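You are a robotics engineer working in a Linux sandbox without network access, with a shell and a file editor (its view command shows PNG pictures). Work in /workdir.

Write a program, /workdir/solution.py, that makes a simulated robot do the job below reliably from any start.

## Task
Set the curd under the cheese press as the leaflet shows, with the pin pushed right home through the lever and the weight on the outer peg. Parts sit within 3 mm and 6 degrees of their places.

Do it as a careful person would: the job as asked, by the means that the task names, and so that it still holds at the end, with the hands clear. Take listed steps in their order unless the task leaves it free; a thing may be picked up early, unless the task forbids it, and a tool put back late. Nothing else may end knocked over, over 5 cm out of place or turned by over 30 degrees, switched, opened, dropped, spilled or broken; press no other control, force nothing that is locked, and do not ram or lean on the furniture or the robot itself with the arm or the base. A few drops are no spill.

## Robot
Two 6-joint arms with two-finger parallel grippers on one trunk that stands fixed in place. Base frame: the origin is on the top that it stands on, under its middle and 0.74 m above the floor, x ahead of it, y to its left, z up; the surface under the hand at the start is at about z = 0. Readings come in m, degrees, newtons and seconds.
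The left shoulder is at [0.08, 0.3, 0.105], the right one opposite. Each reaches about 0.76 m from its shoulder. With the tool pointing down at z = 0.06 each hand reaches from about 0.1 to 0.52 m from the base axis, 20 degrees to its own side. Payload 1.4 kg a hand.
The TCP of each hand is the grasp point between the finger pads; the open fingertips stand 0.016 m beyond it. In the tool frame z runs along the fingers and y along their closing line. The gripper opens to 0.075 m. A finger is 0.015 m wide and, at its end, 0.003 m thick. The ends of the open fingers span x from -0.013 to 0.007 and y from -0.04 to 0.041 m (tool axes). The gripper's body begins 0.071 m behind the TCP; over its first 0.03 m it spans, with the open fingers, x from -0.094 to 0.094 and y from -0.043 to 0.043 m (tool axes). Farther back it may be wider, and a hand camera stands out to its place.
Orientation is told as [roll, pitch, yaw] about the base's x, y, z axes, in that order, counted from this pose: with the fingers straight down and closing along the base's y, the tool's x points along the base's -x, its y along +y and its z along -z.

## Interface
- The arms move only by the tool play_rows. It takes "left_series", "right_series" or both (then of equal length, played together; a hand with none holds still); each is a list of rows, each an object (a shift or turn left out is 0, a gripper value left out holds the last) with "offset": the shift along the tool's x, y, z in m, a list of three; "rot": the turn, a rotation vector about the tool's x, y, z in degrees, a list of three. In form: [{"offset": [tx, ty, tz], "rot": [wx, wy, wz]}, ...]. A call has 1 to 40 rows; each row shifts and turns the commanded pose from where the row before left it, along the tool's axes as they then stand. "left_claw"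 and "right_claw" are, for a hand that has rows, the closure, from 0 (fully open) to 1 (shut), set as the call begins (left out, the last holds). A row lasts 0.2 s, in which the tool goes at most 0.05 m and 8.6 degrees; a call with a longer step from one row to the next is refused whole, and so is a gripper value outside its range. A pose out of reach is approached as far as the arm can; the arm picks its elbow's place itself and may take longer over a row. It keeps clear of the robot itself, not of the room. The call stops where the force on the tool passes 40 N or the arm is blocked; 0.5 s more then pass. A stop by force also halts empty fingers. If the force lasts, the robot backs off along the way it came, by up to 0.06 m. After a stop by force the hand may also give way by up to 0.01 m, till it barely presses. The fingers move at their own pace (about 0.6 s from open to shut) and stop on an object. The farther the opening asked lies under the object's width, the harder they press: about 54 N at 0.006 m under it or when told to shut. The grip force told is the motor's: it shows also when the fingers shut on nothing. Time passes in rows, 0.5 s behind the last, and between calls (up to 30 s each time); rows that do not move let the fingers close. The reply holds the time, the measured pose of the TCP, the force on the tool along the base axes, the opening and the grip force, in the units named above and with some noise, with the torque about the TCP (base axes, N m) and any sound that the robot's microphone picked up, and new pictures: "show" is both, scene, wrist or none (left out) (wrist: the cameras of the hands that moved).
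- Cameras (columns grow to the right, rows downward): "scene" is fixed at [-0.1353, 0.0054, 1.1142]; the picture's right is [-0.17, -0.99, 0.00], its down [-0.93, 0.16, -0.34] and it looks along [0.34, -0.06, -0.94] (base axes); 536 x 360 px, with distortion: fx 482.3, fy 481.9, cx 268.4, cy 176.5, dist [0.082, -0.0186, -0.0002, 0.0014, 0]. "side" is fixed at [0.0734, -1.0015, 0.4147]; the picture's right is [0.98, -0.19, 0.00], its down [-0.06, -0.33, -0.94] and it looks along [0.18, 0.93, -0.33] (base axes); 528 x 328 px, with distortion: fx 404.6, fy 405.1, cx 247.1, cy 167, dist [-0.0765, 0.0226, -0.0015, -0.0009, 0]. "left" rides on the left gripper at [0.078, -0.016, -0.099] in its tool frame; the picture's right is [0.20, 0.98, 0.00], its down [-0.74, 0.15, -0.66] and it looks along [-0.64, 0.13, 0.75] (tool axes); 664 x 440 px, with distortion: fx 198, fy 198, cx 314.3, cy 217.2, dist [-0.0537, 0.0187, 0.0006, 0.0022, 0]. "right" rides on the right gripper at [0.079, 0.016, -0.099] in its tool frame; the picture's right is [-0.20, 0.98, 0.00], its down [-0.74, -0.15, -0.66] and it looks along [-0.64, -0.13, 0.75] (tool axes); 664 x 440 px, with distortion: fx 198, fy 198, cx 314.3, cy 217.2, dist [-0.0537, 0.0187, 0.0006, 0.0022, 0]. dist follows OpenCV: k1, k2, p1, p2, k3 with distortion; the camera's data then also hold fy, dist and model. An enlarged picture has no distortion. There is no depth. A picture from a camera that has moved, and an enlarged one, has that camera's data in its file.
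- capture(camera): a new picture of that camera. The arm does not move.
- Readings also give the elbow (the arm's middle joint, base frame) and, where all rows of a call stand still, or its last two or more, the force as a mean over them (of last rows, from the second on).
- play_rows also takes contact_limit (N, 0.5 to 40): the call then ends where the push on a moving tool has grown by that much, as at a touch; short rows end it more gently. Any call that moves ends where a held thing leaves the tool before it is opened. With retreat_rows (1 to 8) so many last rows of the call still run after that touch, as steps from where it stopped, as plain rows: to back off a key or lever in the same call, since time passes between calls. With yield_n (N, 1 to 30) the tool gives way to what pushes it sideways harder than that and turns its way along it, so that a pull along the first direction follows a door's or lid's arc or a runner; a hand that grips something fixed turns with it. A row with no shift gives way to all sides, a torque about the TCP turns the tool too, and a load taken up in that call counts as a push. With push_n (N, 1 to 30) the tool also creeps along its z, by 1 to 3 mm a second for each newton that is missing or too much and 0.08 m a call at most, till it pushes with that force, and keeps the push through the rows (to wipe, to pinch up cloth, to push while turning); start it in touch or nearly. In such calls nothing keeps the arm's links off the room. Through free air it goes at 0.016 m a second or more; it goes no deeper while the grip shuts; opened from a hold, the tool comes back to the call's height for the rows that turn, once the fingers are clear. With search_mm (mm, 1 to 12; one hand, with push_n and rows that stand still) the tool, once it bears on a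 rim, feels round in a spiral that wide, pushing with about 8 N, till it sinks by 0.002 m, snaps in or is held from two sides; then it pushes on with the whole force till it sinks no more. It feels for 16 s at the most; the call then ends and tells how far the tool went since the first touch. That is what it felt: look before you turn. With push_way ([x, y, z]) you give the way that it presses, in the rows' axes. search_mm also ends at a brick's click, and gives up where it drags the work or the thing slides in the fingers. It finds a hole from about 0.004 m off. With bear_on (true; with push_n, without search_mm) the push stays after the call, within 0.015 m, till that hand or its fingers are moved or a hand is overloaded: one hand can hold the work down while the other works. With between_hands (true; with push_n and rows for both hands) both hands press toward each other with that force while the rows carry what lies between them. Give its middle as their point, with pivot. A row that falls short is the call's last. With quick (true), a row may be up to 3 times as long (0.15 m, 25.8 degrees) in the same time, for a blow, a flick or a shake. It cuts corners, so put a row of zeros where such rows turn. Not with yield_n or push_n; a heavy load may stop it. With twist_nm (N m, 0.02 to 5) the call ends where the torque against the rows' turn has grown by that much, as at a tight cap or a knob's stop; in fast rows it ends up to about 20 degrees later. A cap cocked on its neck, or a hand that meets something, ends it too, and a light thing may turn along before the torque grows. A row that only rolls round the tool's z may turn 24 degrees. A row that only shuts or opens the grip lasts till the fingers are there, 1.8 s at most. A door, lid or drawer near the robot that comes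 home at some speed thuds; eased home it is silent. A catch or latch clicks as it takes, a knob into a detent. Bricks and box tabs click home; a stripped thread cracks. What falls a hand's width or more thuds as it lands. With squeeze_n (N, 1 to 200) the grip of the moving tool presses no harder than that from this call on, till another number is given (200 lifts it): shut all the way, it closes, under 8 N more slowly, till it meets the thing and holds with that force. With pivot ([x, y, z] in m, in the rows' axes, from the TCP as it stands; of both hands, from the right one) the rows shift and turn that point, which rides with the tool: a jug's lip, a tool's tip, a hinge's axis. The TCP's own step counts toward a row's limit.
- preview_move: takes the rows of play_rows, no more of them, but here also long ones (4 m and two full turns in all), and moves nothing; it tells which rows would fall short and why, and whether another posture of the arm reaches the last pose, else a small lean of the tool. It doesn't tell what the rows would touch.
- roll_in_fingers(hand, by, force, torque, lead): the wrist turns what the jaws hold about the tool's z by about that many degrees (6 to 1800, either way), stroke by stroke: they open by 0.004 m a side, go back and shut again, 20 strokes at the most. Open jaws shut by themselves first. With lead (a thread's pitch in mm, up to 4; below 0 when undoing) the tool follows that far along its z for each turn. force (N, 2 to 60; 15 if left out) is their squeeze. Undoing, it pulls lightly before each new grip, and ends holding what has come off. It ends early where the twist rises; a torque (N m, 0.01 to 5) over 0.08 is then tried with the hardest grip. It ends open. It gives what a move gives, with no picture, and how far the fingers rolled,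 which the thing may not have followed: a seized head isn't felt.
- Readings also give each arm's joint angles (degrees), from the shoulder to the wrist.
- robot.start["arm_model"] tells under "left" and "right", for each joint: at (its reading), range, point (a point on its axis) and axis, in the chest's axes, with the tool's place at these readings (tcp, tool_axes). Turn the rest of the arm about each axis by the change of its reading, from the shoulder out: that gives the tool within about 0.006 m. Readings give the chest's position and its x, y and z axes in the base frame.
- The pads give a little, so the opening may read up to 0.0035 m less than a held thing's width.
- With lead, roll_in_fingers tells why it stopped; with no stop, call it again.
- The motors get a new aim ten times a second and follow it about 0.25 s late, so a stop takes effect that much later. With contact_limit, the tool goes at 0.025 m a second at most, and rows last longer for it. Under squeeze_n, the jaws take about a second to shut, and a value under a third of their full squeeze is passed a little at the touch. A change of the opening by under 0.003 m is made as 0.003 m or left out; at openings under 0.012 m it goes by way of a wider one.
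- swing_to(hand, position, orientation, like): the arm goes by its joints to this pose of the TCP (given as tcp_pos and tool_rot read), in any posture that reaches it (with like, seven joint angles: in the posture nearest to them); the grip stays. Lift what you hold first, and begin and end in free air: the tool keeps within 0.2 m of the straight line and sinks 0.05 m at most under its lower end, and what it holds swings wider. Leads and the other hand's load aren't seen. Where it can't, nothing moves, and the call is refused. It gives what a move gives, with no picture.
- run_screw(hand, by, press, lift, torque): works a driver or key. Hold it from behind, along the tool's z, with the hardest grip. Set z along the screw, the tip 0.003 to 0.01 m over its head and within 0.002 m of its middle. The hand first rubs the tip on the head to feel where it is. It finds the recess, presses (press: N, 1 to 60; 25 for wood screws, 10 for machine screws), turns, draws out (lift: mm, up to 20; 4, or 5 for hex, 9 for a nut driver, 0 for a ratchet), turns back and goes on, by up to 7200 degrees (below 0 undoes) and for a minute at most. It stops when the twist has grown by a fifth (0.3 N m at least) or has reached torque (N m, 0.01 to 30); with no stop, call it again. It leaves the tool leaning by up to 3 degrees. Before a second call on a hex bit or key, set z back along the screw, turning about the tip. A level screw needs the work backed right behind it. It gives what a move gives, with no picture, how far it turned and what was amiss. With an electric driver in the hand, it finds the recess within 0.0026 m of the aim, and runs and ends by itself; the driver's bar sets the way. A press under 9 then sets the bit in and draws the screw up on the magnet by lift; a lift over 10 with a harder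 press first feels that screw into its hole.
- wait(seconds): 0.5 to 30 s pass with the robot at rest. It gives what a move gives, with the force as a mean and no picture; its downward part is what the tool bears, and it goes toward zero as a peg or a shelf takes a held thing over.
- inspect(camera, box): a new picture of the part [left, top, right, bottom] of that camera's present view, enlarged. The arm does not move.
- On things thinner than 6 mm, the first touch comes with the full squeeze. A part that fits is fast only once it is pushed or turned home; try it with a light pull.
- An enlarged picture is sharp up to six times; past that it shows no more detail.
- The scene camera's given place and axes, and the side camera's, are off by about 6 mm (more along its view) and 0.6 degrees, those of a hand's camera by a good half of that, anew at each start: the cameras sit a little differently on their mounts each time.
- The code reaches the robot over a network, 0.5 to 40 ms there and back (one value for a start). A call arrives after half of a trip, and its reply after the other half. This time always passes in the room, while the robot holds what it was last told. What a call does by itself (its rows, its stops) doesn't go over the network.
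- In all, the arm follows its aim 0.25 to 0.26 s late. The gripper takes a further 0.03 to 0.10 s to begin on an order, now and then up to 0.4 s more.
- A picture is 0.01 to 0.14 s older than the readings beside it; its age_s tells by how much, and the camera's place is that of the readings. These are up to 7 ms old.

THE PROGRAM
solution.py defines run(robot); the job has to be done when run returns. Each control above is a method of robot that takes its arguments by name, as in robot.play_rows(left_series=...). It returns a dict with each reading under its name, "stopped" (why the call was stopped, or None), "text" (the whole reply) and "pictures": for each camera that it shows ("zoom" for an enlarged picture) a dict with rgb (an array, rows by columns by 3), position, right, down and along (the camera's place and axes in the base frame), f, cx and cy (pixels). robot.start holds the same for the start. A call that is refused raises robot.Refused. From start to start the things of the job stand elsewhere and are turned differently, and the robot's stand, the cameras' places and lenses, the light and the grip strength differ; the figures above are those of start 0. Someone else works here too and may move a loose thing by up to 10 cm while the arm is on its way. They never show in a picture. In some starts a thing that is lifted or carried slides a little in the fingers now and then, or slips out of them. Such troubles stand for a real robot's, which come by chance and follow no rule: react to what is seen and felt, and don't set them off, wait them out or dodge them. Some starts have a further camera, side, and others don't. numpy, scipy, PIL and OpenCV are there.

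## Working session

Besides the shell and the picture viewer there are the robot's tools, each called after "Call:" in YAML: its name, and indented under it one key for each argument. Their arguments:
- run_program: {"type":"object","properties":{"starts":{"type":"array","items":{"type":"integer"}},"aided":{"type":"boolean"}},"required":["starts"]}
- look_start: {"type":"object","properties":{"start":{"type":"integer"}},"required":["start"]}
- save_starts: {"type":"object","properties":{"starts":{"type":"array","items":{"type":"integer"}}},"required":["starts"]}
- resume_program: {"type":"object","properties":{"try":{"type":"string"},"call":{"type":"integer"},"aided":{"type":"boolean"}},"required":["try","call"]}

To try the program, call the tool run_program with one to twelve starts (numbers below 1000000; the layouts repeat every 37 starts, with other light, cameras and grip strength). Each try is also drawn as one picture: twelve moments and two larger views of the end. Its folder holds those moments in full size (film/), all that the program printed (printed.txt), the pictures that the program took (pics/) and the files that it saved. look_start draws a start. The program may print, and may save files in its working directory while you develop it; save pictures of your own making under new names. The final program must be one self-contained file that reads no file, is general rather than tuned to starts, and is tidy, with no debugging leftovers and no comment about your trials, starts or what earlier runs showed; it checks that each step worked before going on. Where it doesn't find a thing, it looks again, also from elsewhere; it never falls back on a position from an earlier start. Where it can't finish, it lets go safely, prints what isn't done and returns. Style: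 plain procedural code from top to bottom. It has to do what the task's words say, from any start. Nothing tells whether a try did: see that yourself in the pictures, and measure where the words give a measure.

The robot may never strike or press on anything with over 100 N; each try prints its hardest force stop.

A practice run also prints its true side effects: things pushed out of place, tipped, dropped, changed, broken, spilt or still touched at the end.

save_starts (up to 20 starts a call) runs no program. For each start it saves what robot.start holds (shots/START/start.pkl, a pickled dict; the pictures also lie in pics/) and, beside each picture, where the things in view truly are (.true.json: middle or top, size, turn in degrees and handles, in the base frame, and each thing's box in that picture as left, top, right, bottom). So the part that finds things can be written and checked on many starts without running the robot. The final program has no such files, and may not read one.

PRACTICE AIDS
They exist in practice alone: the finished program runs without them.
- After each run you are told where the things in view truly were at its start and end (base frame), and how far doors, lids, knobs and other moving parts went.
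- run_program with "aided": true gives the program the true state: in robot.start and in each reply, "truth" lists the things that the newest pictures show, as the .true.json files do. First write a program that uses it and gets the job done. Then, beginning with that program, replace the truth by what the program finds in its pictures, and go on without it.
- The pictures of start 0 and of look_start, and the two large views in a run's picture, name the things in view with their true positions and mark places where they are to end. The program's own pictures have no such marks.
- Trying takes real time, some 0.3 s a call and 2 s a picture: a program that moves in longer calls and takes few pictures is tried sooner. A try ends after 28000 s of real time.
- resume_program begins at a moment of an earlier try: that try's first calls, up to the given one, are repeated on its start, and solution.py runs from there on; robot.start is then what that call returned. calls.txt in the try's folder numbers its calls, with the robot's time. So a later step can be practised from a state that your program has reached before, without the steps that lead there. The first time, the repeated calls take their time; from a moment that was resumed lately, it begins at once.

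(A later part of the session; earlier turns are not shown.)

```bash
cd /workdir && cat src/a_core.py src/b_shapes.py src/c_vision.py
```

```text
"""Assemble the lever cheese press: dish, mould, curd, follower, push rod, lever, pin, weight.

Things are found by fitting their shapes to the pictures. The press serves as the
gauge on which the cameras and the arms' joint errors are calibrated. Units are metres and radians.
"""
import cv2
import numpy as np
from scipy.optimize import least_squares
from scipy.sparse.csgraph import dijkstra
from scipy.spatial import ConvexHull
from scipy.spatial.transform import Rotation

MM = 0.001
DEG = np.pi / 180
X, Y, Z = np.eye(3)
HANDS = ("left", "right")


class Trouble(Exception):
    """A step did not work out."""


# ---------------------------------------------------------------- poses (4 x 4, stackable)

def unit(v):
    return v / np.maximum(np.linalg.norm(v, axis=-1, keepdims=True), 1e-12)


def pose(rot=np.eye(3), pos=(0, 0, 0)):
    rot, pos = np.asarray(rot, float), np.asarray(pos, float)
    out = np.zeros(np.broadcast_shapes(rot.shape[:-2], pos.shape[:-1]) + (4, 4))
    out[..., :3, :3], out[..., :3, 3], out[..., 3, 3] = rot, pos, 1
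    return out


def shift(pos):
    return pose(pos=pos)


def turn(axis, angle):
    """Turn about coordinate axis 0, 1 or 2."""
    rot = np.zeros(np.shape(angle) + (3, 3))
    i, j = (axis + 1) % 3, (axis + 2) % 3
    rot[..., axis, axis] = 1
    rot[..., i, i] = rot[..., j, j] = np.cos(angle)
    rot[..., j, i], rot[..., i, j] = np.sin(angle), -np.sin(angle)
    return pose(rot)


def twist(v):
    """Pose from a shift and a rotation vector."""
    v = np.asarray(v, float)
    return pose(Rotation.from_rotvec(v[..., 3:].reshape(-1, 3)).as_matrix().reshape(v.shape[:-1] + (3, 3)), v[..., :3])


def untwist(frame):
    rot = Rotation.from_matrix(frame[..., :3, :3].reshape(-1, 3, 3)).as_rotvec()
    return np.concatenate([frame[..., :3, 3], rot.reshape(frame.shape[:-2] + (3,))], -1)


def inverse(frame):
    rot = np.swapaxes(frame[..., :3, :3], -1, -2)
    return pose(rot, -(rot @ frame[..., :3, 3:])[..., 0])


def carry(frame, points):
    """Points (n x 3) taken through one pose or a stack of poses."""
    return np.asarray(points) @ np.swapaxes(frame[..., :3, :3], -1, -2) + frame[..., None, :3, 3]


def nudged(frame, v):
    """The pose shifted, and turned about its own origin, along the world's axes."""
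    step = twist(v)
    return pose(step[..., :3, :3] @ frame[..., :3, :3], step[..., :3, 3] + frame[..., :3, 3])


def gap_between(frame, goal):
    """The nudge that takes a pose to the goal."""
    return untwist(pose(goal[..., :3, :3] @ np.swapaxes(frame[..., :3, :3], -1, -2), goal[..., :3, 3] - frame[..., :3, 3]))


def grid(*axes):
    return np.stack(np.meshgrid(*axes, indexing="ij"), -1).reshape(-1, len(axes))


def span(half, step):
    return np.arange(-round(half / step), round(half / step) + 1) * step


def spread(along, about, rot=np.eye(3)):
    """Covariance of a nudge from deviations along and about the axes of rot."""
    full = np.kron(np.eye(2), rot)
    return full @ np.diag(np.r_[np.broadcast_to(along, 3), np.broadcast_to(about, 3)] ** 2) @ full.T


def spread_at(frame, source, covariance):
    """Covariance of a pose that hangs rigidly on another with this covariance."""
    lever = np.eye(6)
    lever[:3, 3:] = np.cross(frame[:3, 3] - source[:3, 3], np.eye(3))
    return lever @ covariance @ lever.T


# ---------------------------------------------------------------- arm kinematics
# Joints: base yaw, shoulder, elbow, wrist pitch, wrist side (0 in the arm's plane), roll.

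SHOULDER = {"left": np.array([0.06, 0.3, 0.105]), "right": np.array([0.06, -0.3, 0.105])}
LINKS = [((0, 0, 0), 2), ((0.02, 0, 0), 1), ((0, 0, 0.264), 1), ((-0.06, 0, 0.245), 1), ((0, 0, 0.074), 0), ((0, 0, 0), 2)]
TCP = np.array([0.044, 0, 0.1664])
LIMITS = {"left": np.radians([[-173, -88, 20, -88, -88, -118], [148, 118, 175, 88, 88, 118]]),
          "right": np.radians([[-148, -88, 20, -88, -88, -118], [173, 118, 175, 88, 88, 118]])}
DOWN = turn(1, np.pi)
MOUNT = {hand: shift((0.0790, -0.0163 * side, -0.0990)) @ turn(2, (90 - 11.71 * side) * DEG) @ turn(0, -41.04 * DEG)
         for hand, side in zip(HANDS, (1, -1))}


def link_frames(hand, q):
    """Frames of the six links and of the tool."""
    frames, frame = [], shift(SHOULDER[hand])
    for (offset, axis), angle in zip(LINKS, np.moveaxis(q, -1, 0)):
        frame = frame @ shift(offset) @ turn(axis, angle)
        frames.append(frame)
    return frames + [frame @ shift(TCP)]


def solve_joints(hand, tool):
    """Joint angles for tool poses; NaN where a pose is out of reach."""
    upper, fore, kink = 0.264, np.hypot(0.245, 0.06), np.arctan2(0.06, 0.245)
    wrist = tool[..., :3, 3] - tool[..., :3, :3] @ TCP - SHOULDER[hand]
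    yaw = np.arctan2(wrist[..., 1], wrist[..., 0])
    rot = turn(2, -yaw) @ tool
    side = -np.arcsin(np.clip(rot[..., 1, 2], -1, 1))
    pitch = np.arctan2(rot[..., 0, 2], rot[..., 2, 2]) % (2 * np.pi)
    rest = turn(0, -side) @ turn(1, -pitch) @ rot
    out = np.hypot(wrist[..., 0], wrist[..., 1]) - 0.02 - 0.074 * np.sin(pitch)
    up = wrist[..., 2] - 0.074 * np.cos(pitch)
    bend = (out ** 2 + up ** 2 - upper ** 2 - fore ** 2) / (2 * upper * fore)
    elbow = np.where(abs(bend) < 1, np.arccos(np.clip(bend, -1, 1)), np.nan)
    shoulder = np.arctan2(out, up) - np.arctan2(fore * np.sin(elbow), upper + fore * bend)
    return np.stack([yaw, shoulder, elbow + kink, pitch - shoulder - elbow - kink, side,
                     np.arctan2(rest[..., 1, 0], rest[..., 0, 0])], -1)


def read_tool(reply, hand):
    rot = Rotation.from_euler("xyz", reply[hand + "_tool_rot"], degrees=True).as_matrix()
    return pose(rot, reply[hand + "_tcp_pos"]) @ DOWN


# ---------------------------------------------------------------- shapes (given in mm)
# A solid is a block, a tube or a convex hull. An edge sample is a row of
# point, tangent, the two faces' normals, rounding radius, and side (for a cylinder's outline).

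def block(low, high, colour=None, at=np.eye(4)):
    low, high = np.array(low) * MM, np.array(high) * MM
    half = abs(high - low) / 2
    planes = np.c_[np.vstack([np.eye(3), -np.eye(3)]), -np.tile(half, 2)]
    return dict(at=at @ shift((low + high) / 2), half=half, planes=planes, size=np.linalg.norm(half), colour=colour)


def tube(outer, inner, bottom, top, colour=None, at=np.eye(4)):
    half = (top - bottom) / 2 * MM
    return dict(at=at @ shift(Z * (top + bottom) / 2 * MM), radii=(outer * MM, inner * MM), half=np.array([outer * MM, outer * MM, half]),
                size=np.hypot(outer * MM, half), colour=colour)


def hull(points):
    points = np.array(points) * MM
    middle = points.mean(0)
    planes = np.unique(ConvexHull(points - middle).equations.round(7), axis=0)
    return dict(at=shift(middle), planes=planes, size=np.linalg.norm(points - middle, axis=1).max(), colour=None)


def rod_between(start, end, radius):
    axis = unit(end - start)
    across = unit(np.cross(axis, Y + 0.01 * X))
    return tube(radius / MM, 0, 0, np.linalg.norm(end - start) / MM, at=pose(np.c_[across, np.cross(axis, across), axis], start))


def placed(solids, frame):
    return [dict(solid, at=frame @ solid["at"]) for solid in solids]


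def ray_depth(solid, origins, rays, inset=0.0):
    """Distance along each ray to the solid, shrunk by the inset; infinite for a miss."""
    rot = solid["at"][:3, :3]
    start, way = (origins - solid["at"][:3, 3]) @ rot, rays @ rot
    if "planes" in solid:
        height = start @ solid["planes"][:, :3].T + solid["planes"][:, 3] + inset
        rate = way @ solid["planes"][:, :3].T + 1e-12
        near = np.where(rate < 0, -height / rate, 0).max(-1).clip(0)
        far = np.where(rate > 0, -height / rate, np.inf).min(-1)
    else:
        outer, inner = solid["radii"]
        ends = [(side * (solid["half"][2] - inset) - start[..., 2]) / (way[..., 2] + 1e-12) for side in (-1, 1)]
        flat = (way[..., :2] ** 2).sum(-1) + 1e-12
        middle = -(start[..., :2] * way[..., :2]).sum(-1) / flat
        miss = (start[..., :2] ** 2).sum(-1) / flat - middle ** 2
        wall, bore = [np.sqrt((r ** 2 / flat - miss).clip(0)) for r in (outer - inset, inner + inset if inner else 0)]
        near = np.maximum(np.minimum(*ends), middle - wall).clip(0)
        near = np.where(abs(near - middle) < bore, middle + bore, near)
        far = np.minimum(np.maximum(*ends), middle + wall)
    return np.where(near < far, near, np.inf)


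def distance_to(solid, points):
    """Signed distance of points from a solid; for a hull, a lower bound of it."""
    local = (points - solid["at"][:3, 3]) @ solid["at"][:3, :3]
    if "half" not in solid:
        return (local @ solid["planes"][:, :3].T + solid["planes"][:, 3]).max(-1)
    if "radii" in solid:
        outer, inner = solid["radii"]
        radius = np.hypot(local[..., 0], local[..., 1])
        beyond = np.stack([np.maximum(radius - outer, inner - radius if inner else -1), abs(local[..., 2]) - solid["half"][2]], -1)
    else:
        beyond = abs(local) - solid["half"]
    return np.linalg.norm(beyond.clip(0), axis=-1) + beyond.max(-1).clip(None, 0)


def skin_points(solid):
    """Points on the outside of a block or a tube."""
    steps = [np.linspace(-half, half, 2 + int(half / (8 * MM))) for half in solid["half"]]
    if "radii" in solid:
        angle, height = grid(np.arange(0, 360, 22.5) * DEG, steps[2]).T
        points = np.c_[solid["radii"][0] * np.cos(angle), solid["radii"][0] * np.sin(angle), height]
    else:
        points = grid(*steps)
    return carry(solid["at"], points)


def edge(start, end, normal_a, normal_b, count, radius=0, side=0):
    start, end = np.array(start) * MM, np.array(end) * MM
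    points = start + (np.arange(count)[:, None] + 0.5) / count * (end - start)
    return np.c_[points, np.tile(np.r_[unit(end - start), normal_a, normal_b, radius * MM, side], (count, 1))]


def moved_edges(edges, frame):
    ways = edges[:, 3:12].reshape(-1, 3, 3) @ frame[:3, :3].T
    return np.c_[carry(frame, edges[:, :3]), ways.reshape(-1, 9), edges[:, 12:]]


def turned_edges(profile, count=48, at=np.eye(4), skip=()):
    """Edges of a turned profile of (radius, height) corners, listed up the outside and in over the top."""
    profile = np.array(profile, float)
    slope = unit(np.diff(profile, axis=0))
    normals = np.c_[slope[:, 1], np.zeros(len(slope)), -slope[:, 0]]
    spins = turn(2, np.arange(count) * 2 * np.pi / count)[:, :3, :3]
    rows = []
    for i, (radius, height) in enumerate(profile[:-1]):
        if i > 0 and i not in skip:
            parts = [spins @ v for v in ((radius * MM, 0, height * MM), Y, normals[i - 1], normals[i])]
            rows.append(np.hstack(parts + [np.zeros((count, 2))]))
        top = profile[i + 1]
        if top[0] == radius and top[1] > height + 3:
            samples = int(np.clip((top[1] - height) / 2, 3, 14))
            rows += [edge((0, 0, height), (0, 0, top[1]), 0 * X, 0 * X, samples, radius, side) for side in (1, -1)]
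    return moved_edges(np.vstack(rows), at)


def block_edges(low, high, counts, radius=0):
    """Edges of a block, with so many samples on those along x, y and z."""
    rows, axes = [], np.eye(3)
    inner = np.array([low, high], float) + [[radius], [-radius]]
    for k, a, b in grid(range(3), range(2), range(2)):
        i, j = (k + 1) % 3, (k + 2) % 3
        corner = inner[a, i] * axes[i] + inner[b, j] * axes[j]
        if counts[k]:
            rows.append(edge(corner + inner[0, k] * axes[k], corner + inner[1, k] * axes[k],
                             (2 * a - 1) * axes[i], (2 * b - 1) * axes[j], counts[k], radius))
    return np.vstack(rows)


def body(edges, solids):
    skin = np.vstack([skin_points(solid) for solid in solids])
    middle = (skin.min(0) + skin.max(0)) / 2
    return dict(edges=np.vstack(edges), solids=solids, skin=skin, middle=middle, size=np.linalg.norm(skin - middle, axis=1).max())


def squashed(shape, way, ratio):
    """A convex shape narrowed along a direction."""
    edges, squash = shape["edges"].copy(), np.eye(3) + (ratio - 1) * np.outer(way, way)
    edges[:, :3] = (edges[:, :3] - shape["middle"]) @ squash + shape["middle"]
    edges[:, 3:6] = unit(edges[:, 3:6] @ squash)
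    edges[:, 12] *= ratio
    return dict(shape, edges=edges, solids=[])


def mouth_edges(radius, face, at):
    """The rims of a countersunk hole along y, on the faces at +-face."""
    return [turned_edges([(radius + 1, face), (radius, face), (radius - 1, face - 1)], 20, at @ turn(0, side * np.pi / 2)) for side in (1, -1)]


def press_body():
    """Origin on the table under the ring's middle; x runs along the lever, away from the post."""
    edges = [block_edges((-125, -65, 0), (155, 65, 20), (40, 20, 0), 2),
             turned_edges([(56, 19), (56, 20), (56, 24), (50.7, 24), (50.7, 20), (50.7, 19)], 60)[:240],
             block_edges((-119, -19.5, 20), (-75, 19.5, 139), (0, 0, 24), 1.6),
             block_edges((-119, -19.5, 139), (-75, 19.5, 166), (0, 0, 6)),
             edge((-75, -7.5, 139), (-75, 7.5, 139), X, Z, 6),
             edge((-117, -16, 168.3), (-117, 16, 168.3), Z, unit(Z - X), 8)]
    edges += mouth_edges(5.9, 19.5, shift(HINGE))
    solids = [block((-125, -65, 0), (155, 65, 20), "wood"), tube(56, 50.7, 20, 24),
              block((-119, -19.5, 20), (-75, 19.5, 139), "wood"), block((-119, -19.5, 139), (-105.5, 19.5, 167), "wood")]
    for side in (1, -1):
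        solids.append(block((-105.5, 7.5 * side, 139), (-75, 19.5 * side, 167), "wood"))
        solids += [tube(8, 0, 20, 26, at=shift((x * MM, 52 * side * MM, 0))) for x in (-112, 142)]
        edges.append(edge((-75, 7.5 * side, 139), (-75, 7.5 * side, 166), X, -side * Y, 8))
        for y, out in ((19.5 * side, side), (7.5 * side, -side)):
            bevel = unit(Z + out * Y)
            edges.append(edge((-102, y - 2 * out, 168.3), (-78, y - 2 * out, 168.3), Z, bevel, 8))
            edges.append(edge((-102, y, 166.2), (-78, y, 166.2), out * Y, bevel, 8))
    return body(edges, solids)


def lever_body():
    """Origin in the middle of the pivot hole; x runs toward the pegs."""
    edges = [block_edges((-15, -7, -11), (15, 7, 11), (8, 4, 6)), block_edges((15, -7, -11), (230, 7, 11), (40, 0, 0), 1.5),
             block_edges((215, -7, -11), (230, 7, 11), (0, 4, 6), 1.5)] + mouth_edges(5.5, 7, np.eye(4))
    solids = [block((-15, -7, -11), (15, 7, 11), "brass"), block((15, -6.7, -10.7), (229.7, 6.7, 10.7), "wood")]
    for x in PEGS:
        at = shift(x * X)
        edges.append(turned_edges([(0, 11), (15, 11), (15, 14), (4, 14), (4, 27), (2.3, 30), (0, 30)], 24, at, skip=(3, 4)))
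        solids += [tube(15, 0, 11, 14, "brass", at), tube(4, 0, 14, 28, None, at)]
    return body(edges, solids)


def blocks_body(blocks, colour):
    edges = [block_edges(low, high, np.clip(np.subtract(high, low) // 5, 0, 16).astype(int)) for low, high in blocks]
    return body(edges, [block(low, high, colour) for low, high in blocks])


HINGE = np.array([-90, 0, 150]) * MM
PEGS = (160 * MM, 210 * MM)
< truncated lines 332-340 >
...2, "cream"), tube(23, 0, 0, 48, "cream")]),
    "follower": body([turned_edges([(0, 0), (24.5, 0), (26, 1.5), (26, 11.5), (25, 12.5), (12, 12.5), (12, 36), (8.1, 36), (6.6, 34.5), (6.6, 20)], skip=(5,))],
                     [tube(26, 0, 1.5, 11.5, "wood"), tube(24.5, 0, 0, 12.5, "wood"), tube(12, 8.1, 12, 36, "wood"), tube(8.5, 6.6, 12, 34.5)]),
    "rod": body([turned_edges([(0, 0), (5.2, 0), (6, 0.8), (6, 14), (9, 14), (9, 38), (12, 38), (12, 43), (11, 44), (0, 44)], 32, skip=(3, 5))],
                [tube(6, 0, 0.8, 14, "grey"), tube(9, 0, 14, 38, "grey"), tube(12, 0, 38, 43, "grey"), tube(11, 0, 43, 44, "grey")]),
    "lever": lever_body(),
    "pin": body([turned_edges([(0, -20), (8.5, -20), (9.8, -18.7), (9.8, -0.5), (9.3, 0), (4, 0), (4, 41), (2, 47), (0, 47)], 24, skip=(4, 5, 6))],
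                [tube(9.8, 0, -18.7, -0.5, "red"), tube(8.5, 0, -20, 0, "red"), tube(4, 0, 0, 42), tube(2, 0, 42, 47)]),
    "weight": body([turned_edges([(0, 0), (21, 0), (22.5, 1.5), (22.5, 43), (20.5, 45), (0, 45)])],
                   [tube(22.5, 0, 1.5, 43, "black"), tube(20.5, 0, 0, 45, "black")]),
    "slate": body([turned_edges([(0, 0), (44, 0), (44, 7), (0, 7)])], [tube(44, 0, 0, 7, "black")]),
    "lever rest": blocks_body([((-86, -25, 0), (-74, 25, 14)), ((74, -25, 0), (86, 25, 14)), ((-74, -9, 0), (74, 9, 6))], "white"),
    "pin rest": blocks_body([((-22, -35, 0), (22, 35, 5)), ((-11, 5, 5), (-6, 28, 27)), ((6, 5, 5), (11, 28, 27)), ((-5, -20, 5), (5, -12, 13))], "white"),
    "rod rest": body([block_edges((-25, -25, 0), (25, 25, 5), (10, 10, 0)), turned_edges([(0, 5), (14, 5), (14, 20), (6.5, 20), (6.5, 5)], 32)],
                     [block((-25, -25, 0), (25, 25, 5), "white"), tube(14, 6.5, 5, 20, "white")]),
    "cheeses": body([block_edges((-120, -57, 0), (120, 57, 14), (20, 10, 0))]
                    + [turned_edges([(0, 14), (28, 14), (28, 54), (0, 54)], 32, shift(x * MM * X)) for x in (-75, 0, 75)],
                    [tube(28, 0, 14, 54, "orange", shift(x * MM * X)) for x in (0, -75, 75)] + [block((-120, -57, 0), (120, 57, 14))]),
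    "leaflet": body([moved_edges(block_edges((-210, 0, 0), (210, 1, 305), (40, 0, 30)), LEAFLET_LEAN)],
                    [block((-209, -0.2, 1), (209, 2, 11), "white", LEAFLET_LEAN), block((-210, 0, 0), (210, 2, 305), None, LEAFLET_LEAN),
                     block((-205, 10, 0), (205, 190, 3)), block((-205, 110, 0), (205, 190, 180))]),
}

# The mast with the robot's head and the arms' feet, in the base frame.
FEET = blocks_body([((25.5, y - 99.5, 0), (94.5, y + 99.5, 5)) for y in (300, -300)], "black")
MAST = [tube(55, 0, 0, 40), tube(42, 0, 40, 100), rod_between(0.05 * Z, np.array([-0.165, 0, 0.6]), 0.024),
        block((-178, -50, 600), (-86, 55, 665))]
TRUNK = MAST + FEET["solids"]
COLUMNS = {hand: tube(48, 0, 0, 140, at=shift(SHOULDER[hand] * (1, 1, 0))) for hand in HANDS}
PRECINCTS = {hand: tube(88, 0, 0, 200, at=shift(SHOULDER[hand] * (1, 1, 0))) for hand in HANDS}

FINGER = [(16, -4, 2), (12, -8, 2.5), (0, -19, 4.5), (-15, -34, 7.5), (-31, -50, 14), (-40, -65, 18), (-51, -94, 23), (-62, -94, 23)]


def finger_section(z):
    """Rear edge and thickness of a finger at a height along the tool, in mm; its front edge is at x = 6.5."""
    table = np.array(FINGER[::-1], float)
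    return np.interp(z, table[:, 0], table[:, 1]), np.interp(z, table[:, 0], table[:, 2])


def finger_hulls(side):
    return [hull([(x, side * y, z) for z, rear, thick in rows for x in (rear - 1, 7.5) for y in (-0.7, thick + 1)])
            for rows in ([(17, -4, 2)] + FINGER[1:4], FINGER[3:5], FINGER[4:])]


def finger_balls():
    """Balls (x, y, z, radius) that fill the finger on the +y side when the gripper is shut."""
    balls = []
    for z in (14.7, 11, 7, 2, -4, -11, -19, -28, -38, -50):
        rear, thick = finger_section(z)
        radius = thick / 2
        count = min(6, 2 + int((6.5 - rear) / max(2 * radius, 6)))
        balls += [(x, radius, z, radius) for x in np.linspace(rear + radius, 6.5 - radius, count)]
    return np.array(balls) * MM


FINGER_HULLS = {side: finger_hulls(side) for side in (1, -1)}
FINGER_BALLS = finger_balls()
PALM = [block((-94, -50, -86), (8, 50, -60)), tube(32, 0, -200, -86, at=shift((-0.044, 0, 0)))]
PALM_BALLS = np.array([(x, y, -73, 16) for x in (-82, -56, -30, -4) for y in (-48, -16, 16, 48)]
                      + [(-44, 0, z, 36) for z in (-105, -140, -175)] + [(x, 0, -113, 20) for x in (10, 45)]
                      + [(83, y, -104, 22) for y in (-16, 16)]) * MM
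LINK_BALLS = {1: np.array([(0, 0, z, 44) for z in range(64, 280, 50)]) * MM,
              2: np.array([(-60, 0, z, 38) for z in range(10, 260, 47)]) * MM,
              3: np.array([(0, 0, 0, 42), (-45, 0, 10, 38), (-60, 0, 72, 40)]) * MM}


# ---------------------------------------------------------------- pictures
# A view is a pinhole picture with its camera's pose ("at") and the solids that may hide things in it.

def camera_pose(picture):
    return pose(Rotation.from_matrix(np.c_[picture["right"], picture["down"], picture["along"]]).as_matrix(), picture["position"])


def make_view(picture, at, hiders):
    rgb, focal = picture["rgb"], picture["f"]
    if picture.get("dist") is not None:
        lens = [np.array([[focal, 0, picture["cx"]], [0, fy, picture["cy"]], [0, 0, 1]]) for fy in (picture.get("fy", focal), focal)]
        maps = cv2.initUndistortRectifyMap(lens[0], np.array(picture["dist"]), None, lens[1], rgb.shape[1::-1], cv2.CV_32FC1)
        rgb = cv2.remap(rgb, *maps, cv2.INTER_LINEAR, borderMode=cv2.BORDER_REPLICATE)
    return dict(rgb=rgb, log=np.log(rgb.astype(np.float32) + 12), f=focal, centre=np.array([picture["cx"], picture["cy"]]),
                covered=np.pad(np.ones(np.subtract(rgb.shape[:2], 6), np.float32), 3), at=at, hiders=hiders, cache={})


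def pixels(view, points):
    local = (points - view["at"][:3, 3]) @ view["at"][:3, :3]
    return view["f"] * local[..., :2] / np.maximum(local[..., 2:], 1e-3) + view["centre"]


def rays_through(view, pixel):
    flat = (pixel - view["centre"]) / view["f"]
    return unit(np.concatenate([flat, np.ones_like(flat[..., :1])], -1)) @ view["at"][:3, :3].T


def in_picture(view, pixel):
    return sample(view["covered"], pixel) > 0.5


def pixel_size(view, point):
    return max((point - view["at"][:3, 3]) @ view["at"][:3, 2], 0.03) / view["f"]


def sample(image, pixel):
    """Values of an image at any array of pixels."""
    flat = pixel.reshape(-1, 2).clip(-1, 4000).astype(np.float32)
    rows = np.resize(flat, (len(flat) // 1000 + 1, 1000, 2))
    values = cv2.remap(image, rows, None, cv2.INTER_LINEAR, borderMode=cv2.BORDER_REPLICATE)
    return values.reshape((-1,) + image.shape[2:])[:len(flat)].reshape(pixel.shape[:-1] + image.shape[2:])


def in_sight(eye, points, solids, inset=0.3 * MM):
    """Which points no solid hides from the eye."""
    free = np.ones(len(points), bool)
    if not solids or not len(points):
        return free
    rays, length = unit(eye - points), np.linalg.norm(eye - points, axis=-1)
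    centres, sizes = np.array([solid["at"][:3, 3] for solid in solids]) - eye, np.array([solid["size"] for solid in solids])
    along = (-rays @ centres.T).clip(0, length[:, None])
    near = (centres ** 2).sum(1) + along * (along + 2 * rays @ centres.T) < (sizes - inset) ** 2
    for k in np.flatnonzero(near.any(0)):
        free[near[:, k]] &= ray_depth(solids[k], points[near[:, k]], rays[near[:, k]], inset) > length[near[:, k]]
    return free


def outline(view, shape, frame, others):
    """The edge samples that a view should show: points, pixels, pixel normals and weights."""
    eye = view["at"][:3, 3]
    edges = moved_edges(shape["edges"], frame)
    point, tangent, normal_a, normal_b = edges[:, 0:3], edges[:, 3:6], edges[:, 6:9], edges[:, 9:12]
    radius, side = edges[:, 12:13], edges[:, 13:14]
    sight = point - eye
    square = sight - tangent * (sight * tangent).sum(1, keepdims=True)
    across = unit(np.cross(tangent, square))
    across *= np.where(side != 0, side, np.sign((across * (normal_a + normal_b)).sum(1, keepdims=True) + 1e-9))
    near = np.minimum(radius / np.linalg.norm(square, axis=1, keepdims=True), 0.99)
    points = point + radius * (across * np.sqrt(1 - near ** 2) - near * unit(square))
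    front_a, front_b = (sight * normal_a).sum(1) < 0, (sight * normal_b).sum(1) < 0
    rim = (side[:, 0] != 0) | (front_a != front_b)
    keep = (rim | (front_a & front_b & (radius[:, 0] == 0))) & in_picture(view, pixels(view, points))
    points, tangent, rim = points[keep], tangent[keep], rim[keep]
    probes = points + 0.2 * MM * across[keep] * rim[:, None] + MM * unit(eye - points)
    keep = in_sight(eye, probes, placed(shape["solids"], frame) + others + view["hiders"])
    points, tangent, rim = points[keep], tangent[keep], rim[keep]
    pixel = pixels(view, points)
    way = unit(pixels(view, points + 0.1 * MM * tangent) - pixel)
    return points, pixel, way[:, ::-1] * (1, -1), np.where(rim, 1.0, 0.5)


def edge_field(view, blur):
    """Direction of the picture's edges (doubled angle), with their contrast levelled."""
    key = ("field", blur)
    if key not in view["cache"]:
        fine = max(0.8, blur / 4)
        image = cv2.GaussianBlur(view["log"], (0, 0), fine)
        light = image.mean(2, keepdims=True)
        image = np.dstack([light, 2 * (image - light)])
        dx, dy = [cv2.Sobel(image, cv2.CV_32F, *order) * fine / 4 for order in ((1, 0), (0, 1))]
        xx, yy, xy = (dx * dx).sum(2), (dy * dy).sum(2), (dx * dy).sum(2)
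        field = np.dstack([xx - yy, 2 * xy]) / (xx + yy + 0.06 ** 2)[..., None]
        view["cache"][key] = cv2.GaussianBlur(field, (0, 0), blur) * (0.7 + 0.7 * blur / fine)
    return view["cache"][key]


def edge_match(view, pixel, normal, blur):
    field = sample(edge_field(view, float(np.round(np.clip(blur, 1, 12)))), pixel)
    value = field[..., 0] * (normal[:, 0] ** 2 - normal[:, 1] ** 2) + field[..., 1] * 2 * normal[:, 0] * normal[:, 1]
    return np.minimum(value, 1) * in_picture(view, pixel)


def nearest_edges(view, pixel, normal, reach):
    """Offset to the best edge within reach along each normal, and how clear that edge is."""
    step = max(1, round(reach / 8))
    count = int(np.ceil(reach / step)) + 1
    if ("soft", step) not in view["cache"]:
        view["cache"]["soft", step] = cv2.GaussianBlur(view["log"], (0, 0), 0.7 * step)
    offsets = np.arange(-count - 1, count + 2)
    line = pixel[:, None] + step * offsets[:, None] * normal[:, None]
    beside = step * normal[:, None, ::-1] * (1, -1)
    profile = sum(sample(view["cache"]["soft", step], line + k * beside) for k in (-2, 0, 2)) / 3
    change = profile[:, 2:] - profile[:, :-2]
    light = change.mean(2)
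    strength = np.sqrt(light ** 2 + 4 * ((change - light[..., None]) ** 2).sum(2))
    before, here, after = strength[:, :-2], strength[:, 1:-1], strength[:, 2:]
    offsets = offsets[2:-2]
    merit = ((here >= before) & (here > after)) * here / (here + 0.15) * np.exp(-0.5 * (offsets / (0.6 * count)) ** 2)
    best = np.arange(len(pixel)), merit.argmax(1)
    fraction = 0.5 * (before - after)[best] / np.minimum((before - 2 * here + after)[best], -1e-6)
    clear = (merit[best] > 0) * np.clip((here[best] - 0.025) / 0.1, 0, 1)
    return (offsets[best[1]] + fraction.clip(-1, 1)) * step, clear


def fit_pose(shape, frame, views, others, prior, reaches, slack=0.0):
    """Pull a shape onto the edges in the views.

    The prior is a pose and its covariance; each view may also be off by the slack.
    Gives the pose, what the edges alone tell of it (an information matrix), and the share of edges found.
    """
    size = 6 + 2 * len(views)
    stiff = np.eye(size) / max(slack, 1e-6) ** 2
    stiff[:6, :6] = np.linalg.inv(prior[1])
    drift = np.zeros((len(views), 2))
    for reach in reaches:
        seen = []
        for k, view in enumerate(views):
            points, pixel, normal, weight = outline(view, shape, frame, others)
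            if len(points) >= 8:
                scale = pixel_size(view, points.mean(0))
                pixel = pixel + drift[k] / scale
                offset, clear = nearest_edges(view, pixel, normal, max(reach / scale, 2))
                seen.append((k, view, carry(inverse(frame), points), normal, (pixel * normal).sum(1) + offset, weight, clear, scale))
        for _ in range(3):
            told, pull, found, total = np.zeros((size, size)), np.zeros(size), 0, 1e-9
            for k, view, local, normal, aim, weight, clear, scale in seen:
                points = carry(frame, local)
                error = ((pixels(view, points) + drift[k] / scale) * normal).sum(1) - aim
                eye = (points - view["at"][:3, 3]) @ view["at"][:3, :3]
                slope = view["f"] / eye[:, 2:] * np.c_[normal, -(normal * eye[:, :2]).sum(1) / eye[:, 2]] @ view["at"][:3, :3].T
                rows = np.zeros((len(points), size))
                rows[:, :6] = np.c_[slope, np.cross(points - frame[:3, 3], slope)]
                rows[:, 6 + 2 * k:8 + 2 * k] = normal / scale
                noise = max(0.6, reach / scale / 2.5)
                trust = weight * clear / (1 + (error / noise) ** 2) ** 2 / noise ** 2 / 5
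                told += rows.T @ (trust[:, None] * rows)
                pull += rows.T @ (trust * error)
                found += (weight * (clear > 0.1) * (abs(error) < max(1, 0.35 * MM / scale))).sum()
                total += weight.sum()
            step = -np.linalg.solve(told + stiff, pull + stiff @ np.r_[gap_between(prior[0], frame), drift.ravel()])
            frame, drift = nudged(frame, step[:6]), drift + step[6:].reshape(-1, 2)
    told = told[:6, :6] - told[:6, 6:] @ np.linalg.solve((told + stiff)[6:, 6:], told[6:, :6])
    return frame, told, found / max(total, 20)


def plan_view(tiles, at, hiders):
    """Join a camera's enlarged pictures into one that looks straight down at the table, a millimetre a pixel."""
    eye = at[:3, 3]
    plan = pose(np.array([-Y, -X, -Z]).T, eye)
    picture = dict(rgb=np.zeros((900, 1500, 3), np.uint8), f=eye[2] / MM, cx=750 - eye[1] / MM, cy=800 - eye[0] / MM)
    lens = np.array([[picture["f"], 0, picture["cx"]], [0, picture["f"], picture["cy"]], [0, 0, 1]])
    total, weight = np.zeros((900, 1500, 3)), np.full((900, 1500), 1e-6)
    for tile in tiles:
        warp = lens @ plan[:3, :3].T @ at[:3, :3] @ np.linalg.inv([[tile["f"], 0, tile["cx"]], [0, tile["f"], tile["cy"]], [0, 0, 1]])
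        inside = cv2.distanceTransform(np.pad(np.ones(np.subtract(tile["rgb"].shape[:2], 4), np.uint8), 2), cv2.DIST_L1, 3)
        share = cv2.warpPerspective(inside, warp, (1500, 900))
        total += share[..., None] * cv2.warpPerspective(tile["rgb"], warp, (1500, 900), flags=cv2.INTER_CUBIC)
        weight += share
    picture["rgb"] = (total / weight[..., None]).round().astype(np.uint8)
    return dict(make_view(picture, plan, hiders), covered=np.pad(weight[1:-1, 1:-1] > 3, 1).astype(np.float32))
```

```bash
cd /workdir && sed -n 180,197p src/b_shapes.py; cat src/d_arms.py src/e_motion.py
```

```text
    return body(edges, [block(low, high, colour) for low, high in blocks])


HINGE = np.array([-90, 0, 150]) * MM
PEGS = (160 * MM, 210 * MM)
LEAFLET_LEAN = turn(0, -30 * DEG)
BODIES = {
    "press": press_body(),
    "dish": body([turned_edges([(0, 0), (50, 0), (50, 20.5), (49, 22), (48.4, 22), (47.4, 20.5), (47.4, 4), (34.8, 4), (34.8, 9), (31, 9), (31, 4), (0, 4)],
                               60, skip=(3, 4, 6))],
                 [tube(47.4, 0, 0, 4, "grey"), tube(50, 47.4, 0, 21.5), tube(34.8, 31, 4, 9, "grey")]),
    "mould": body([turned_edges([(27, 0), (30, 0), (30, 70), (27, 70), (27, 0), (30, 0)])], [tube(30, 27, 0, 70, "grey")]),
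    "curd": body([turned_edges([(0, 0), (23, 0), (25.2, 3.5), (25.2, 44.2), (23, 48), (0, 48)])],
                 [tube(25.2, 0, 3.5, 44.2, "cream"), tube(23, 0, 0, 48, "cream")]),
    "follower": body([turned_edges([(0, 0), (24.5, 0), (26, 1.5), (26, 11.5), (25, 12.5), (12, 12.5), (12, 36), (8.1, 36), (6.6, 34.5), (6.6, 20)], skip=(5,))],
                     [tube(26, 0, 1.5, 11.5, "wood"), tube(24.5, 0, 0, 12.5, "wood"), tube(12, 8.1, 12, 36, "wood"), tube(8.5, 6.6, 12, 34.5)]),
    "rod": body([turned_edges([(0, 0), (5.2, 0), (6, 0.8), (6, 14), (9, 14), (9, 38), (12, 38), (12, 43), (11, 44), (0, 44)], 32, skip=(3, 5))],
                [tube(6, 0, 0.8, 14, "grey"), tube(9, 0, 14, 38, "grey"), tube(12, 0, 38, 43, "grey"), tube(11, 0, 43, 44, "grey")]),
# ---------------------------------------------------------------- the arms as they really stand
# An arm's errors are its joint offsets, its joints' give under gravity, its camera's mount and its foot.

MASSES = [(1, (0, 0, 0.132), 1.47), (2, (-0.054, 0, 0.122), 0.98), (3, (0, 0, 0.05), 0.46), (4, (0, 0, 0), 0.35), (5, (0, 0, 0.07), 0.7)]
USUAL_ERRORS = np.r_[np.zeros(6), np.array([0, 0.03, 0.03, 0.45, 0.45, 0.45]) * DEG, np.zeros(12)]
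ERROR_SPREAD = np.r_[np.array([0.5, 0.5, 0.5, 3, 3, 3]) * DEG, np.array([0.01, 0.05, 0.05, 0.25, 0.25, 0.25]) * DEG,
                     np.array([3, 3, 6]) * MM, [0.3 * DEG] * 3, np.array([10, 10, 4]) * MM, [0.1 * DEG] * 3]
OPEN = 75 * MM


def gravity_torques(hand, q, load):
    frames, torques = link_frames(hand, q), np.zeros(np.shape(q))
    for link, point, mass in MASSES + [(6, (0, 0, 0), load)]:
        where = frames[link][..., :3, :3] @ point + frames[link][..., :3, 3]
        for j, (_, axis) in enumerate(LINKS[:link + 1]):
            lever, way = where - frames[j][..., :3, 3], frames[j][..., :3, axis]
            torques[..., j] += 9.81 * mass * (lever[..., 0] * way[..., 1] - lever[..., 1] * way[..., 0])
    return torques


def joint_errors(arm, q):
    return arm["errors"][:6] + arm["errors"][6:12] * gravity_torques(arm["hand"], q, arm["load"])


def foot_pose(arm):
    return shift(SHOULDER[arm["hand"]]) @ twist(arm["errors"][18:]) @ shift(-SHOULDER[arm["hand"]])


def true_frames(arm, q):
    """Where the links and the tool are when the joints read q."""
    foot = foot_pose(arm)
    return [foot @ frame for frame in link_frames(arm["hand"], q + joint_errors(arm, q))]


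def camera_mount(arm):
    return MOUNT[arm["hand"]] @ twist(arm["errors"][12:18])


def tool_pose(arm):
    return true_frames(arm, arm["q"])[-1]


def joints_for(arm, tool):
    """The joint readings at which the tool really has these poses."""
    true = solve_joints(arm["hand"], inverse(foot_pose(arm)) @ tool)
    return true - joint_errors(arm, true - joint_errors(arm, true))


def joint_room(arm, q):
    """How far a posture is from the joints' limits and from having the wrist over the base axis; negative out of reach."""
    low, high = LIMITS[arm["hand"]]
    slopes = np.cumsum(q[..., 1:4], -1)
    out = 0.02 + np.sin(slopes) @ (0.264, 0.245, 0.074) - 0.06 * np.cos(slopes[..., 1])
    return np.nan_to_num(np.minimum(np.minimum(q - low, high - q).min(-1), 4 * (out - 0.07)), nan=-1)


def gripper_solids(gap):
    return PALM + [solid for side in (1, -1) for solid in placed(FINGER_HULLS[side], shift(side * gap / 2 * Y))]


def gripper_balls(gap):
    return np.vstack([PALM_BALLS] + [(FINGER_BALLS + (0, gap / 2, 0, 0)) * (1, side, 1, 1) for side in (1, -1)])


def arm_solids(arm):
    frames = true_frames(arm, arm["q"])
    solids = [COLUMNS[arm["hand"]]] + placed(gripper_solids(arm["gap"]), frames[-1])
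    for link, balls in LINK_BALLS.items():
        ends = carry(frames[link], balls[[0, -1], :3])
        way = unit(ends[1] - ends[0]) * 0.03
        solids.append(rod_between(ends[0] - way, ends[1] + way, balls[:, 3].max()))
    return solids


def thing_solids(cell, but=()):
    return [solid for name, frame in cell["things"].items() if name not in but for solid in placed(BODIES[name]["solids"], frame)]


def obstacles(cell, arm, but=()):
    """All that the arm must keep clear of."""
    others = [solid for other in cell["arms"].values() if other is not arm for solid in arm_solids(other)]
    return TRUNK + cell["walls"] + others + thing_solids(cell, but)


def ball_clearance(centres, radii, solids, horizon=0.06):
    """Least distance of each set of balls from the table and the solids, up to the horizon."""
    least = np.minimum(centres[..., 2] - radii, horizon).min(-1)
    middle = centres.mean(-2)
    reach = (np.linalg.norm(centres - middle[..., None, :], axis=-1) + radii).max(-1)
    for solid in solids:
        near = distance_to(solid, middle) - reach < least
        if near.any():
            least[near] = np.minimum(least[near], (distance_to(solid, centres[near]) - radii).min(-1))
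    return least


def link_clearance(arm, frames, solids):
    gaps = [ball_clearance(carry(frames[link], balls[:, :3]), balls[:, 3], solids) for link, balls in LINK_BALLS.items()]
    return np.min(gaps, axis=0)


def hand_clearance(arm, frames, balls, solids):
    """Clearance of balls that ride with the tool, also from the arm's own column and upper arm."""
    centres = carry(frames[-1], balls[:, :3])
    own = distance_to(tube(44, 0, -40, 300), carry(inverse(frames[1]) @ frames[-1], balls[:, :3])) - balls[:, 3]
    return np.minimum(ball_clearance(centres, balls[:, 3], solids + [COLUMNS[arm["hand"]]]), own.min(-1))


def load_balls(name, grip):
    """The skin of a part in the tool's frame, as balls without size."""
    return np.pad(carry(grip, BODIES[name]["skin"]), ((0, 0), (0, 1)))


def clearance(arm, q, solids):
    """Clearance of the arm, with what it holds, in each of the postures."""
    frames = true_frames(arm, q)
    balls = gripper_balls(arm["gap"])
    if arm["held"]:
        balls = np.vstack([balls, load_balls(arm["held"], arm["grip"])])
    return np.minimum(link_clearance(arm, frames, solids), hand_clearance(arm, frames, balls, solids))


# ---------------------------------------------------------------- moving

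JOINT_REACH = np.array([0.35, 0.45, 0.4, 0.27, 0.2, 0.15])
JOINT_SIGNS = {hand: np.array([sign, 1, 1, 1, sign, sign]) for hand, sign in zip(HANDS, (-1, 1))}
READY = np.radians([0, -20, 90, 60, 0, 0])
# The way from ready to leaning back out of the scene camera's view; its rows straddle the base axis.
LEANING_BACK = np.linspace(READY, np.radians([0, -65, 52, 70, 0, 0]), 13)


def note_readings(cell, reply):
    for hand, arm in cell["arms"].items():
        if hand + "_tcp_pos" in reply:
            arm.update(read=read_tool(reply, hand), gap=reply[hand + "_finger_gap"], force=np.array(reply[hand + "_contact_force"]))
            rough = np.radians(np.delete(reply[hand + "_joint angles"], 2) - (0, 0, 0, 0, 90, 0)) * JOINT_SIGNS[hand]
            exact = solve_joints(hand, arm["read"])
            arm["q"] = exact if abs(exact - rough).max() < DEG else rough


def play(cell, arm, tools, **options):
    """Take the tool through poses, given as the arm reads them. Tells why it stopped, if it did."""
    tools = np.concatenate([[arm["read"]], tools])
    rows = [dict(offset=step[:3].tolist(), rot=np.degrees(step[3:]).tolist()) for step in untwist(inverse(tools[:-1]) @ tools[1:])]
    for first in range(0, len(rows), 40):
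        reply = cell["robot"].play_rows(**{arm["hand"] + "_series": rows[first:first + 40]}, **options)
        note_readings(cell, reply)
        if reply["stopped"]:
            return reply["stopped"]
    return None


def play_joints(cell, arm, corners, pace=0.04, **options):
    """Go along straight lines in joint space, at most the pace in a row, easing in and out."""
    corners = np.vstack([arm["q"], corners])
    fine = np.vstack([np.linspace(a, b, 40)[1:] for a, b in zip(corners, corners[1:])])
    fine = np.vstack([arm["q"], fine])
    tools = link_frames(arm["hand"], fine)[-1]
    steps = untwist(inverse(tools[:-1]) @ tools[1:])
    effort = np.maximum(np.linalg.norm(steps[:, :3], axis=1) / pace, np.linalg.norm(steps[:, 3:], axis=1) / min(7.5 * DEG, 4 * pace))
    effort = np.r_[0, np.cumsum(effort + 1e-9)]
    beats = np.arange(int(effort[-1]) + 3)
    speeds = np.minimum(np.minimum(beats + 1, beats[::-1] + 1) / 3, 1)
    marks = np.cumsum(speeds) / speeds.sum() * effort[-1]
    rows = np.stack([np.interp(marks, effort, joint) for joint in fine.T], -1)
    return play(cell, arm, link_frames(arm["hand"], rows)[-1], **options)


def expect_free(cell, stopped):
    if stopped:
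        cell["upset"] = True
        raise Trouble(stopped)


def lean_over(cell, arm, postures):
    for _ in range(4):
        nearest = abs(postures - arm["q"])[:, 1:4].sum(1).argmin()
        if nearest == len(postures) - 1:
            return
        play(cell, arm, link_frames(arm["hand"], postures[nearest:])[-1])
    raise Trouble(f"the {arm['hand']} arm does not lean over")


def joint_distance(a, b):
    return np.linalg.norm((a - b) * JOINT_REACH, axis=-1)


def lift_toward_ready(q, share):
    return q + share * (READY - q) * (0, 1, 1, 1, 1, 0)


def find_path(cell, arm, goal):
    """Corners of a short way through joint space that keeps clear of everything."""
    solids, ends = obstacles(cell, arm), np.array([arm["q"], goal])
    margin = 18 * MM if arm["calibrated"] else 45 * MM
    at_ends = clearance(arm, ends, solids)

    def free(q):
        need = np.minimum(at_ends - 3 * MM + 0.2 * joint_distance(q[:, None], ends), margin).min(1)
        return (clearance(arm, q, solids) > need) & (joint_room(arm, q) > min(2 * DEG, joint_room(arm, ends).min() - DEG))

    between = [ends[0] + share * (ends[1] - ends[0]) for share in (0, 0.25, 0.5, 0.75, 1)]
    raised = [joints_for(arm, shift(rise * Z) @ true_frames(arm, q)[-1]) for q in between for rise in (0.03, 0.06, 0.1, 0.15)]
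    folded = np.array([lift_toward_ready(q, share) for q in between for share in (0.15, 0.3, 0.5, 0.75, 1)])
    scattered = np.repeat(folded, 4, 0) + cell["dice"].normal(0, 20 * DEG, (4 * len(folded), 6))
    nodes = np.vstack([raised, folded, scattered])
    nodes = nodes[joint_room(arm, nodes) > 3 * DEG]
    nodes = np.vstack([ends, nodes[free(nodes)]])
    lengths = joint_distance(nodes[:, None], nodes) + 0.02
    checked = set()
    for _ in range(400):
        before = dijkstra(lengths, indices=1, return_predecessors=True)[1]
        if before[0] < 0:
            break
        route = [0]
        while route[-1] != 1:
            route.append(before[route[-1]])
        for a, b in zip(route, route[1:]):
            if (a, b) not in checked and not free(np.linspace(nodes[a], nodes[b], 2 + int(lengths[a, b] / 0.012))).all():
                lengths[a, b] = lengths[b, a] = 0
                break
            checked.add((a, b))
        else:
            return nodes[route[1:]]
    raise Trouble(f"the {arm['hand']} arm has no free way")


def travel(cell, arm, goal):
    """Go through free air to a posture."""
    if arm["q"][1] < -35 * DEG and joint_room(arm, arm["q"]) < -0.2:
        lean_over(cell, arm, LEANING_BACK[::-1])
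    for _ in range(3):
        expect_free(cell, play_joints(cell, arm, find_path(cell, arm, goal), 0.025 if arm["held"] else 0.04))
        if joint_distance(arm["q"], goal) < 0.03:
            return
    raise Trouble(f"the {arm['hand']} arm does not get where it should")


def parked(arm):
    return joint_distance(arm["q"], LEANING_BACK[-1]) < 0.05


def park(cell, arm):
    if not parked(arm):
        travel(cell, arm, READY)
        lean_over(cell, arm, LEANING_BACK)


def make_way(cell, arm):
    for other in cell["arms"].values():
        if other is not arm:
            park(cell, other)


def glide(cell, arm, tool, pace=0.012, **options):
    """Move the tool along a straight line, as far as the arm reaches. Tells why it stopped, if it did."""
    start = tool_pose(arm)
    gap = gap_between(start, tool)
    count = int(max(np.linalg.norm(gap[:3]) / pace, np.linalg.norm(gap[3:]) / (4 * DEG))) + 1
    q = joints_for(arm, nudged(start, np.linspace(0, 1, count + 1)[1:, None] * gap))
    q = q[np.logical_and.accumulate(joint_room(arm, q) > -1.5 * DEG)]
    return play(cell, arm, link_frames(arm["hand"], q)[-1], **options) if len(q) else None


def miss(frame, goal):
    """How far a pose is from its goal, counting a degree as a millimetre."""
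    return np.linalg.norm(gap_between(frame, goal) * np.repeat([1, MM / DEG], 3), axis=-1)


def settle(cell, arm, tool, tolerance):
    """Bring the tool to a pose through free air, correcting for what the soft joints leave over."""
    for _ in range(5):
        if miss(tool_pose(arm), tool) < tolerance:
            break
        expect_free(cell, glide(cell, arm, tool))
    say("settle", np.round(gap_between(tool_pose(arm), tool) * UNITS, 2), _)  #dbg
    if miss(tool_pose(arm), tool) > 5 * MM:
        raise Trouble(f"the {arm['hand']} arm does not get where it should")


def feel_to(cell, arm, tool, limit, pace=0.004):
    """Move in a straight line until the pose is reached or something is in the way. Gives the distance left."""
    left = np.inf
    for _ in range(3):
        stopped = glide(cell, arm, tool, pace, contact_limit=limit)
        before, left = left, np.linalg.norm(gap_between(tool_pose(arm), tool)[:3])
        say("feel", np.round(gap_between(tool_pose(arm), tool) * UNITS, 1), arm["force"], stopped and stopped[:90])  #dbg
        if left < 2 * MM or left > before - 1.5 * MM:
            break
    return left


def set_fingers(cell, arm, gap, squeeze=30):
    if gap == 0 or abs(gap - arm["gap"]) > 3 * MM:
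        closure = {arm["hand"] + "_claw": float(np.clip(1 - gap / OPEN, 0, 1))}
        play(cell, arm, np.array([arm["read"]] * (2 if gap else 4)), squeeze_n=squeeze, **closure)


def withdraw(cell, arm):
    glide(cell, arm, tool_pose(arm) @ shift(-0.045 * Z), 0.008)
```

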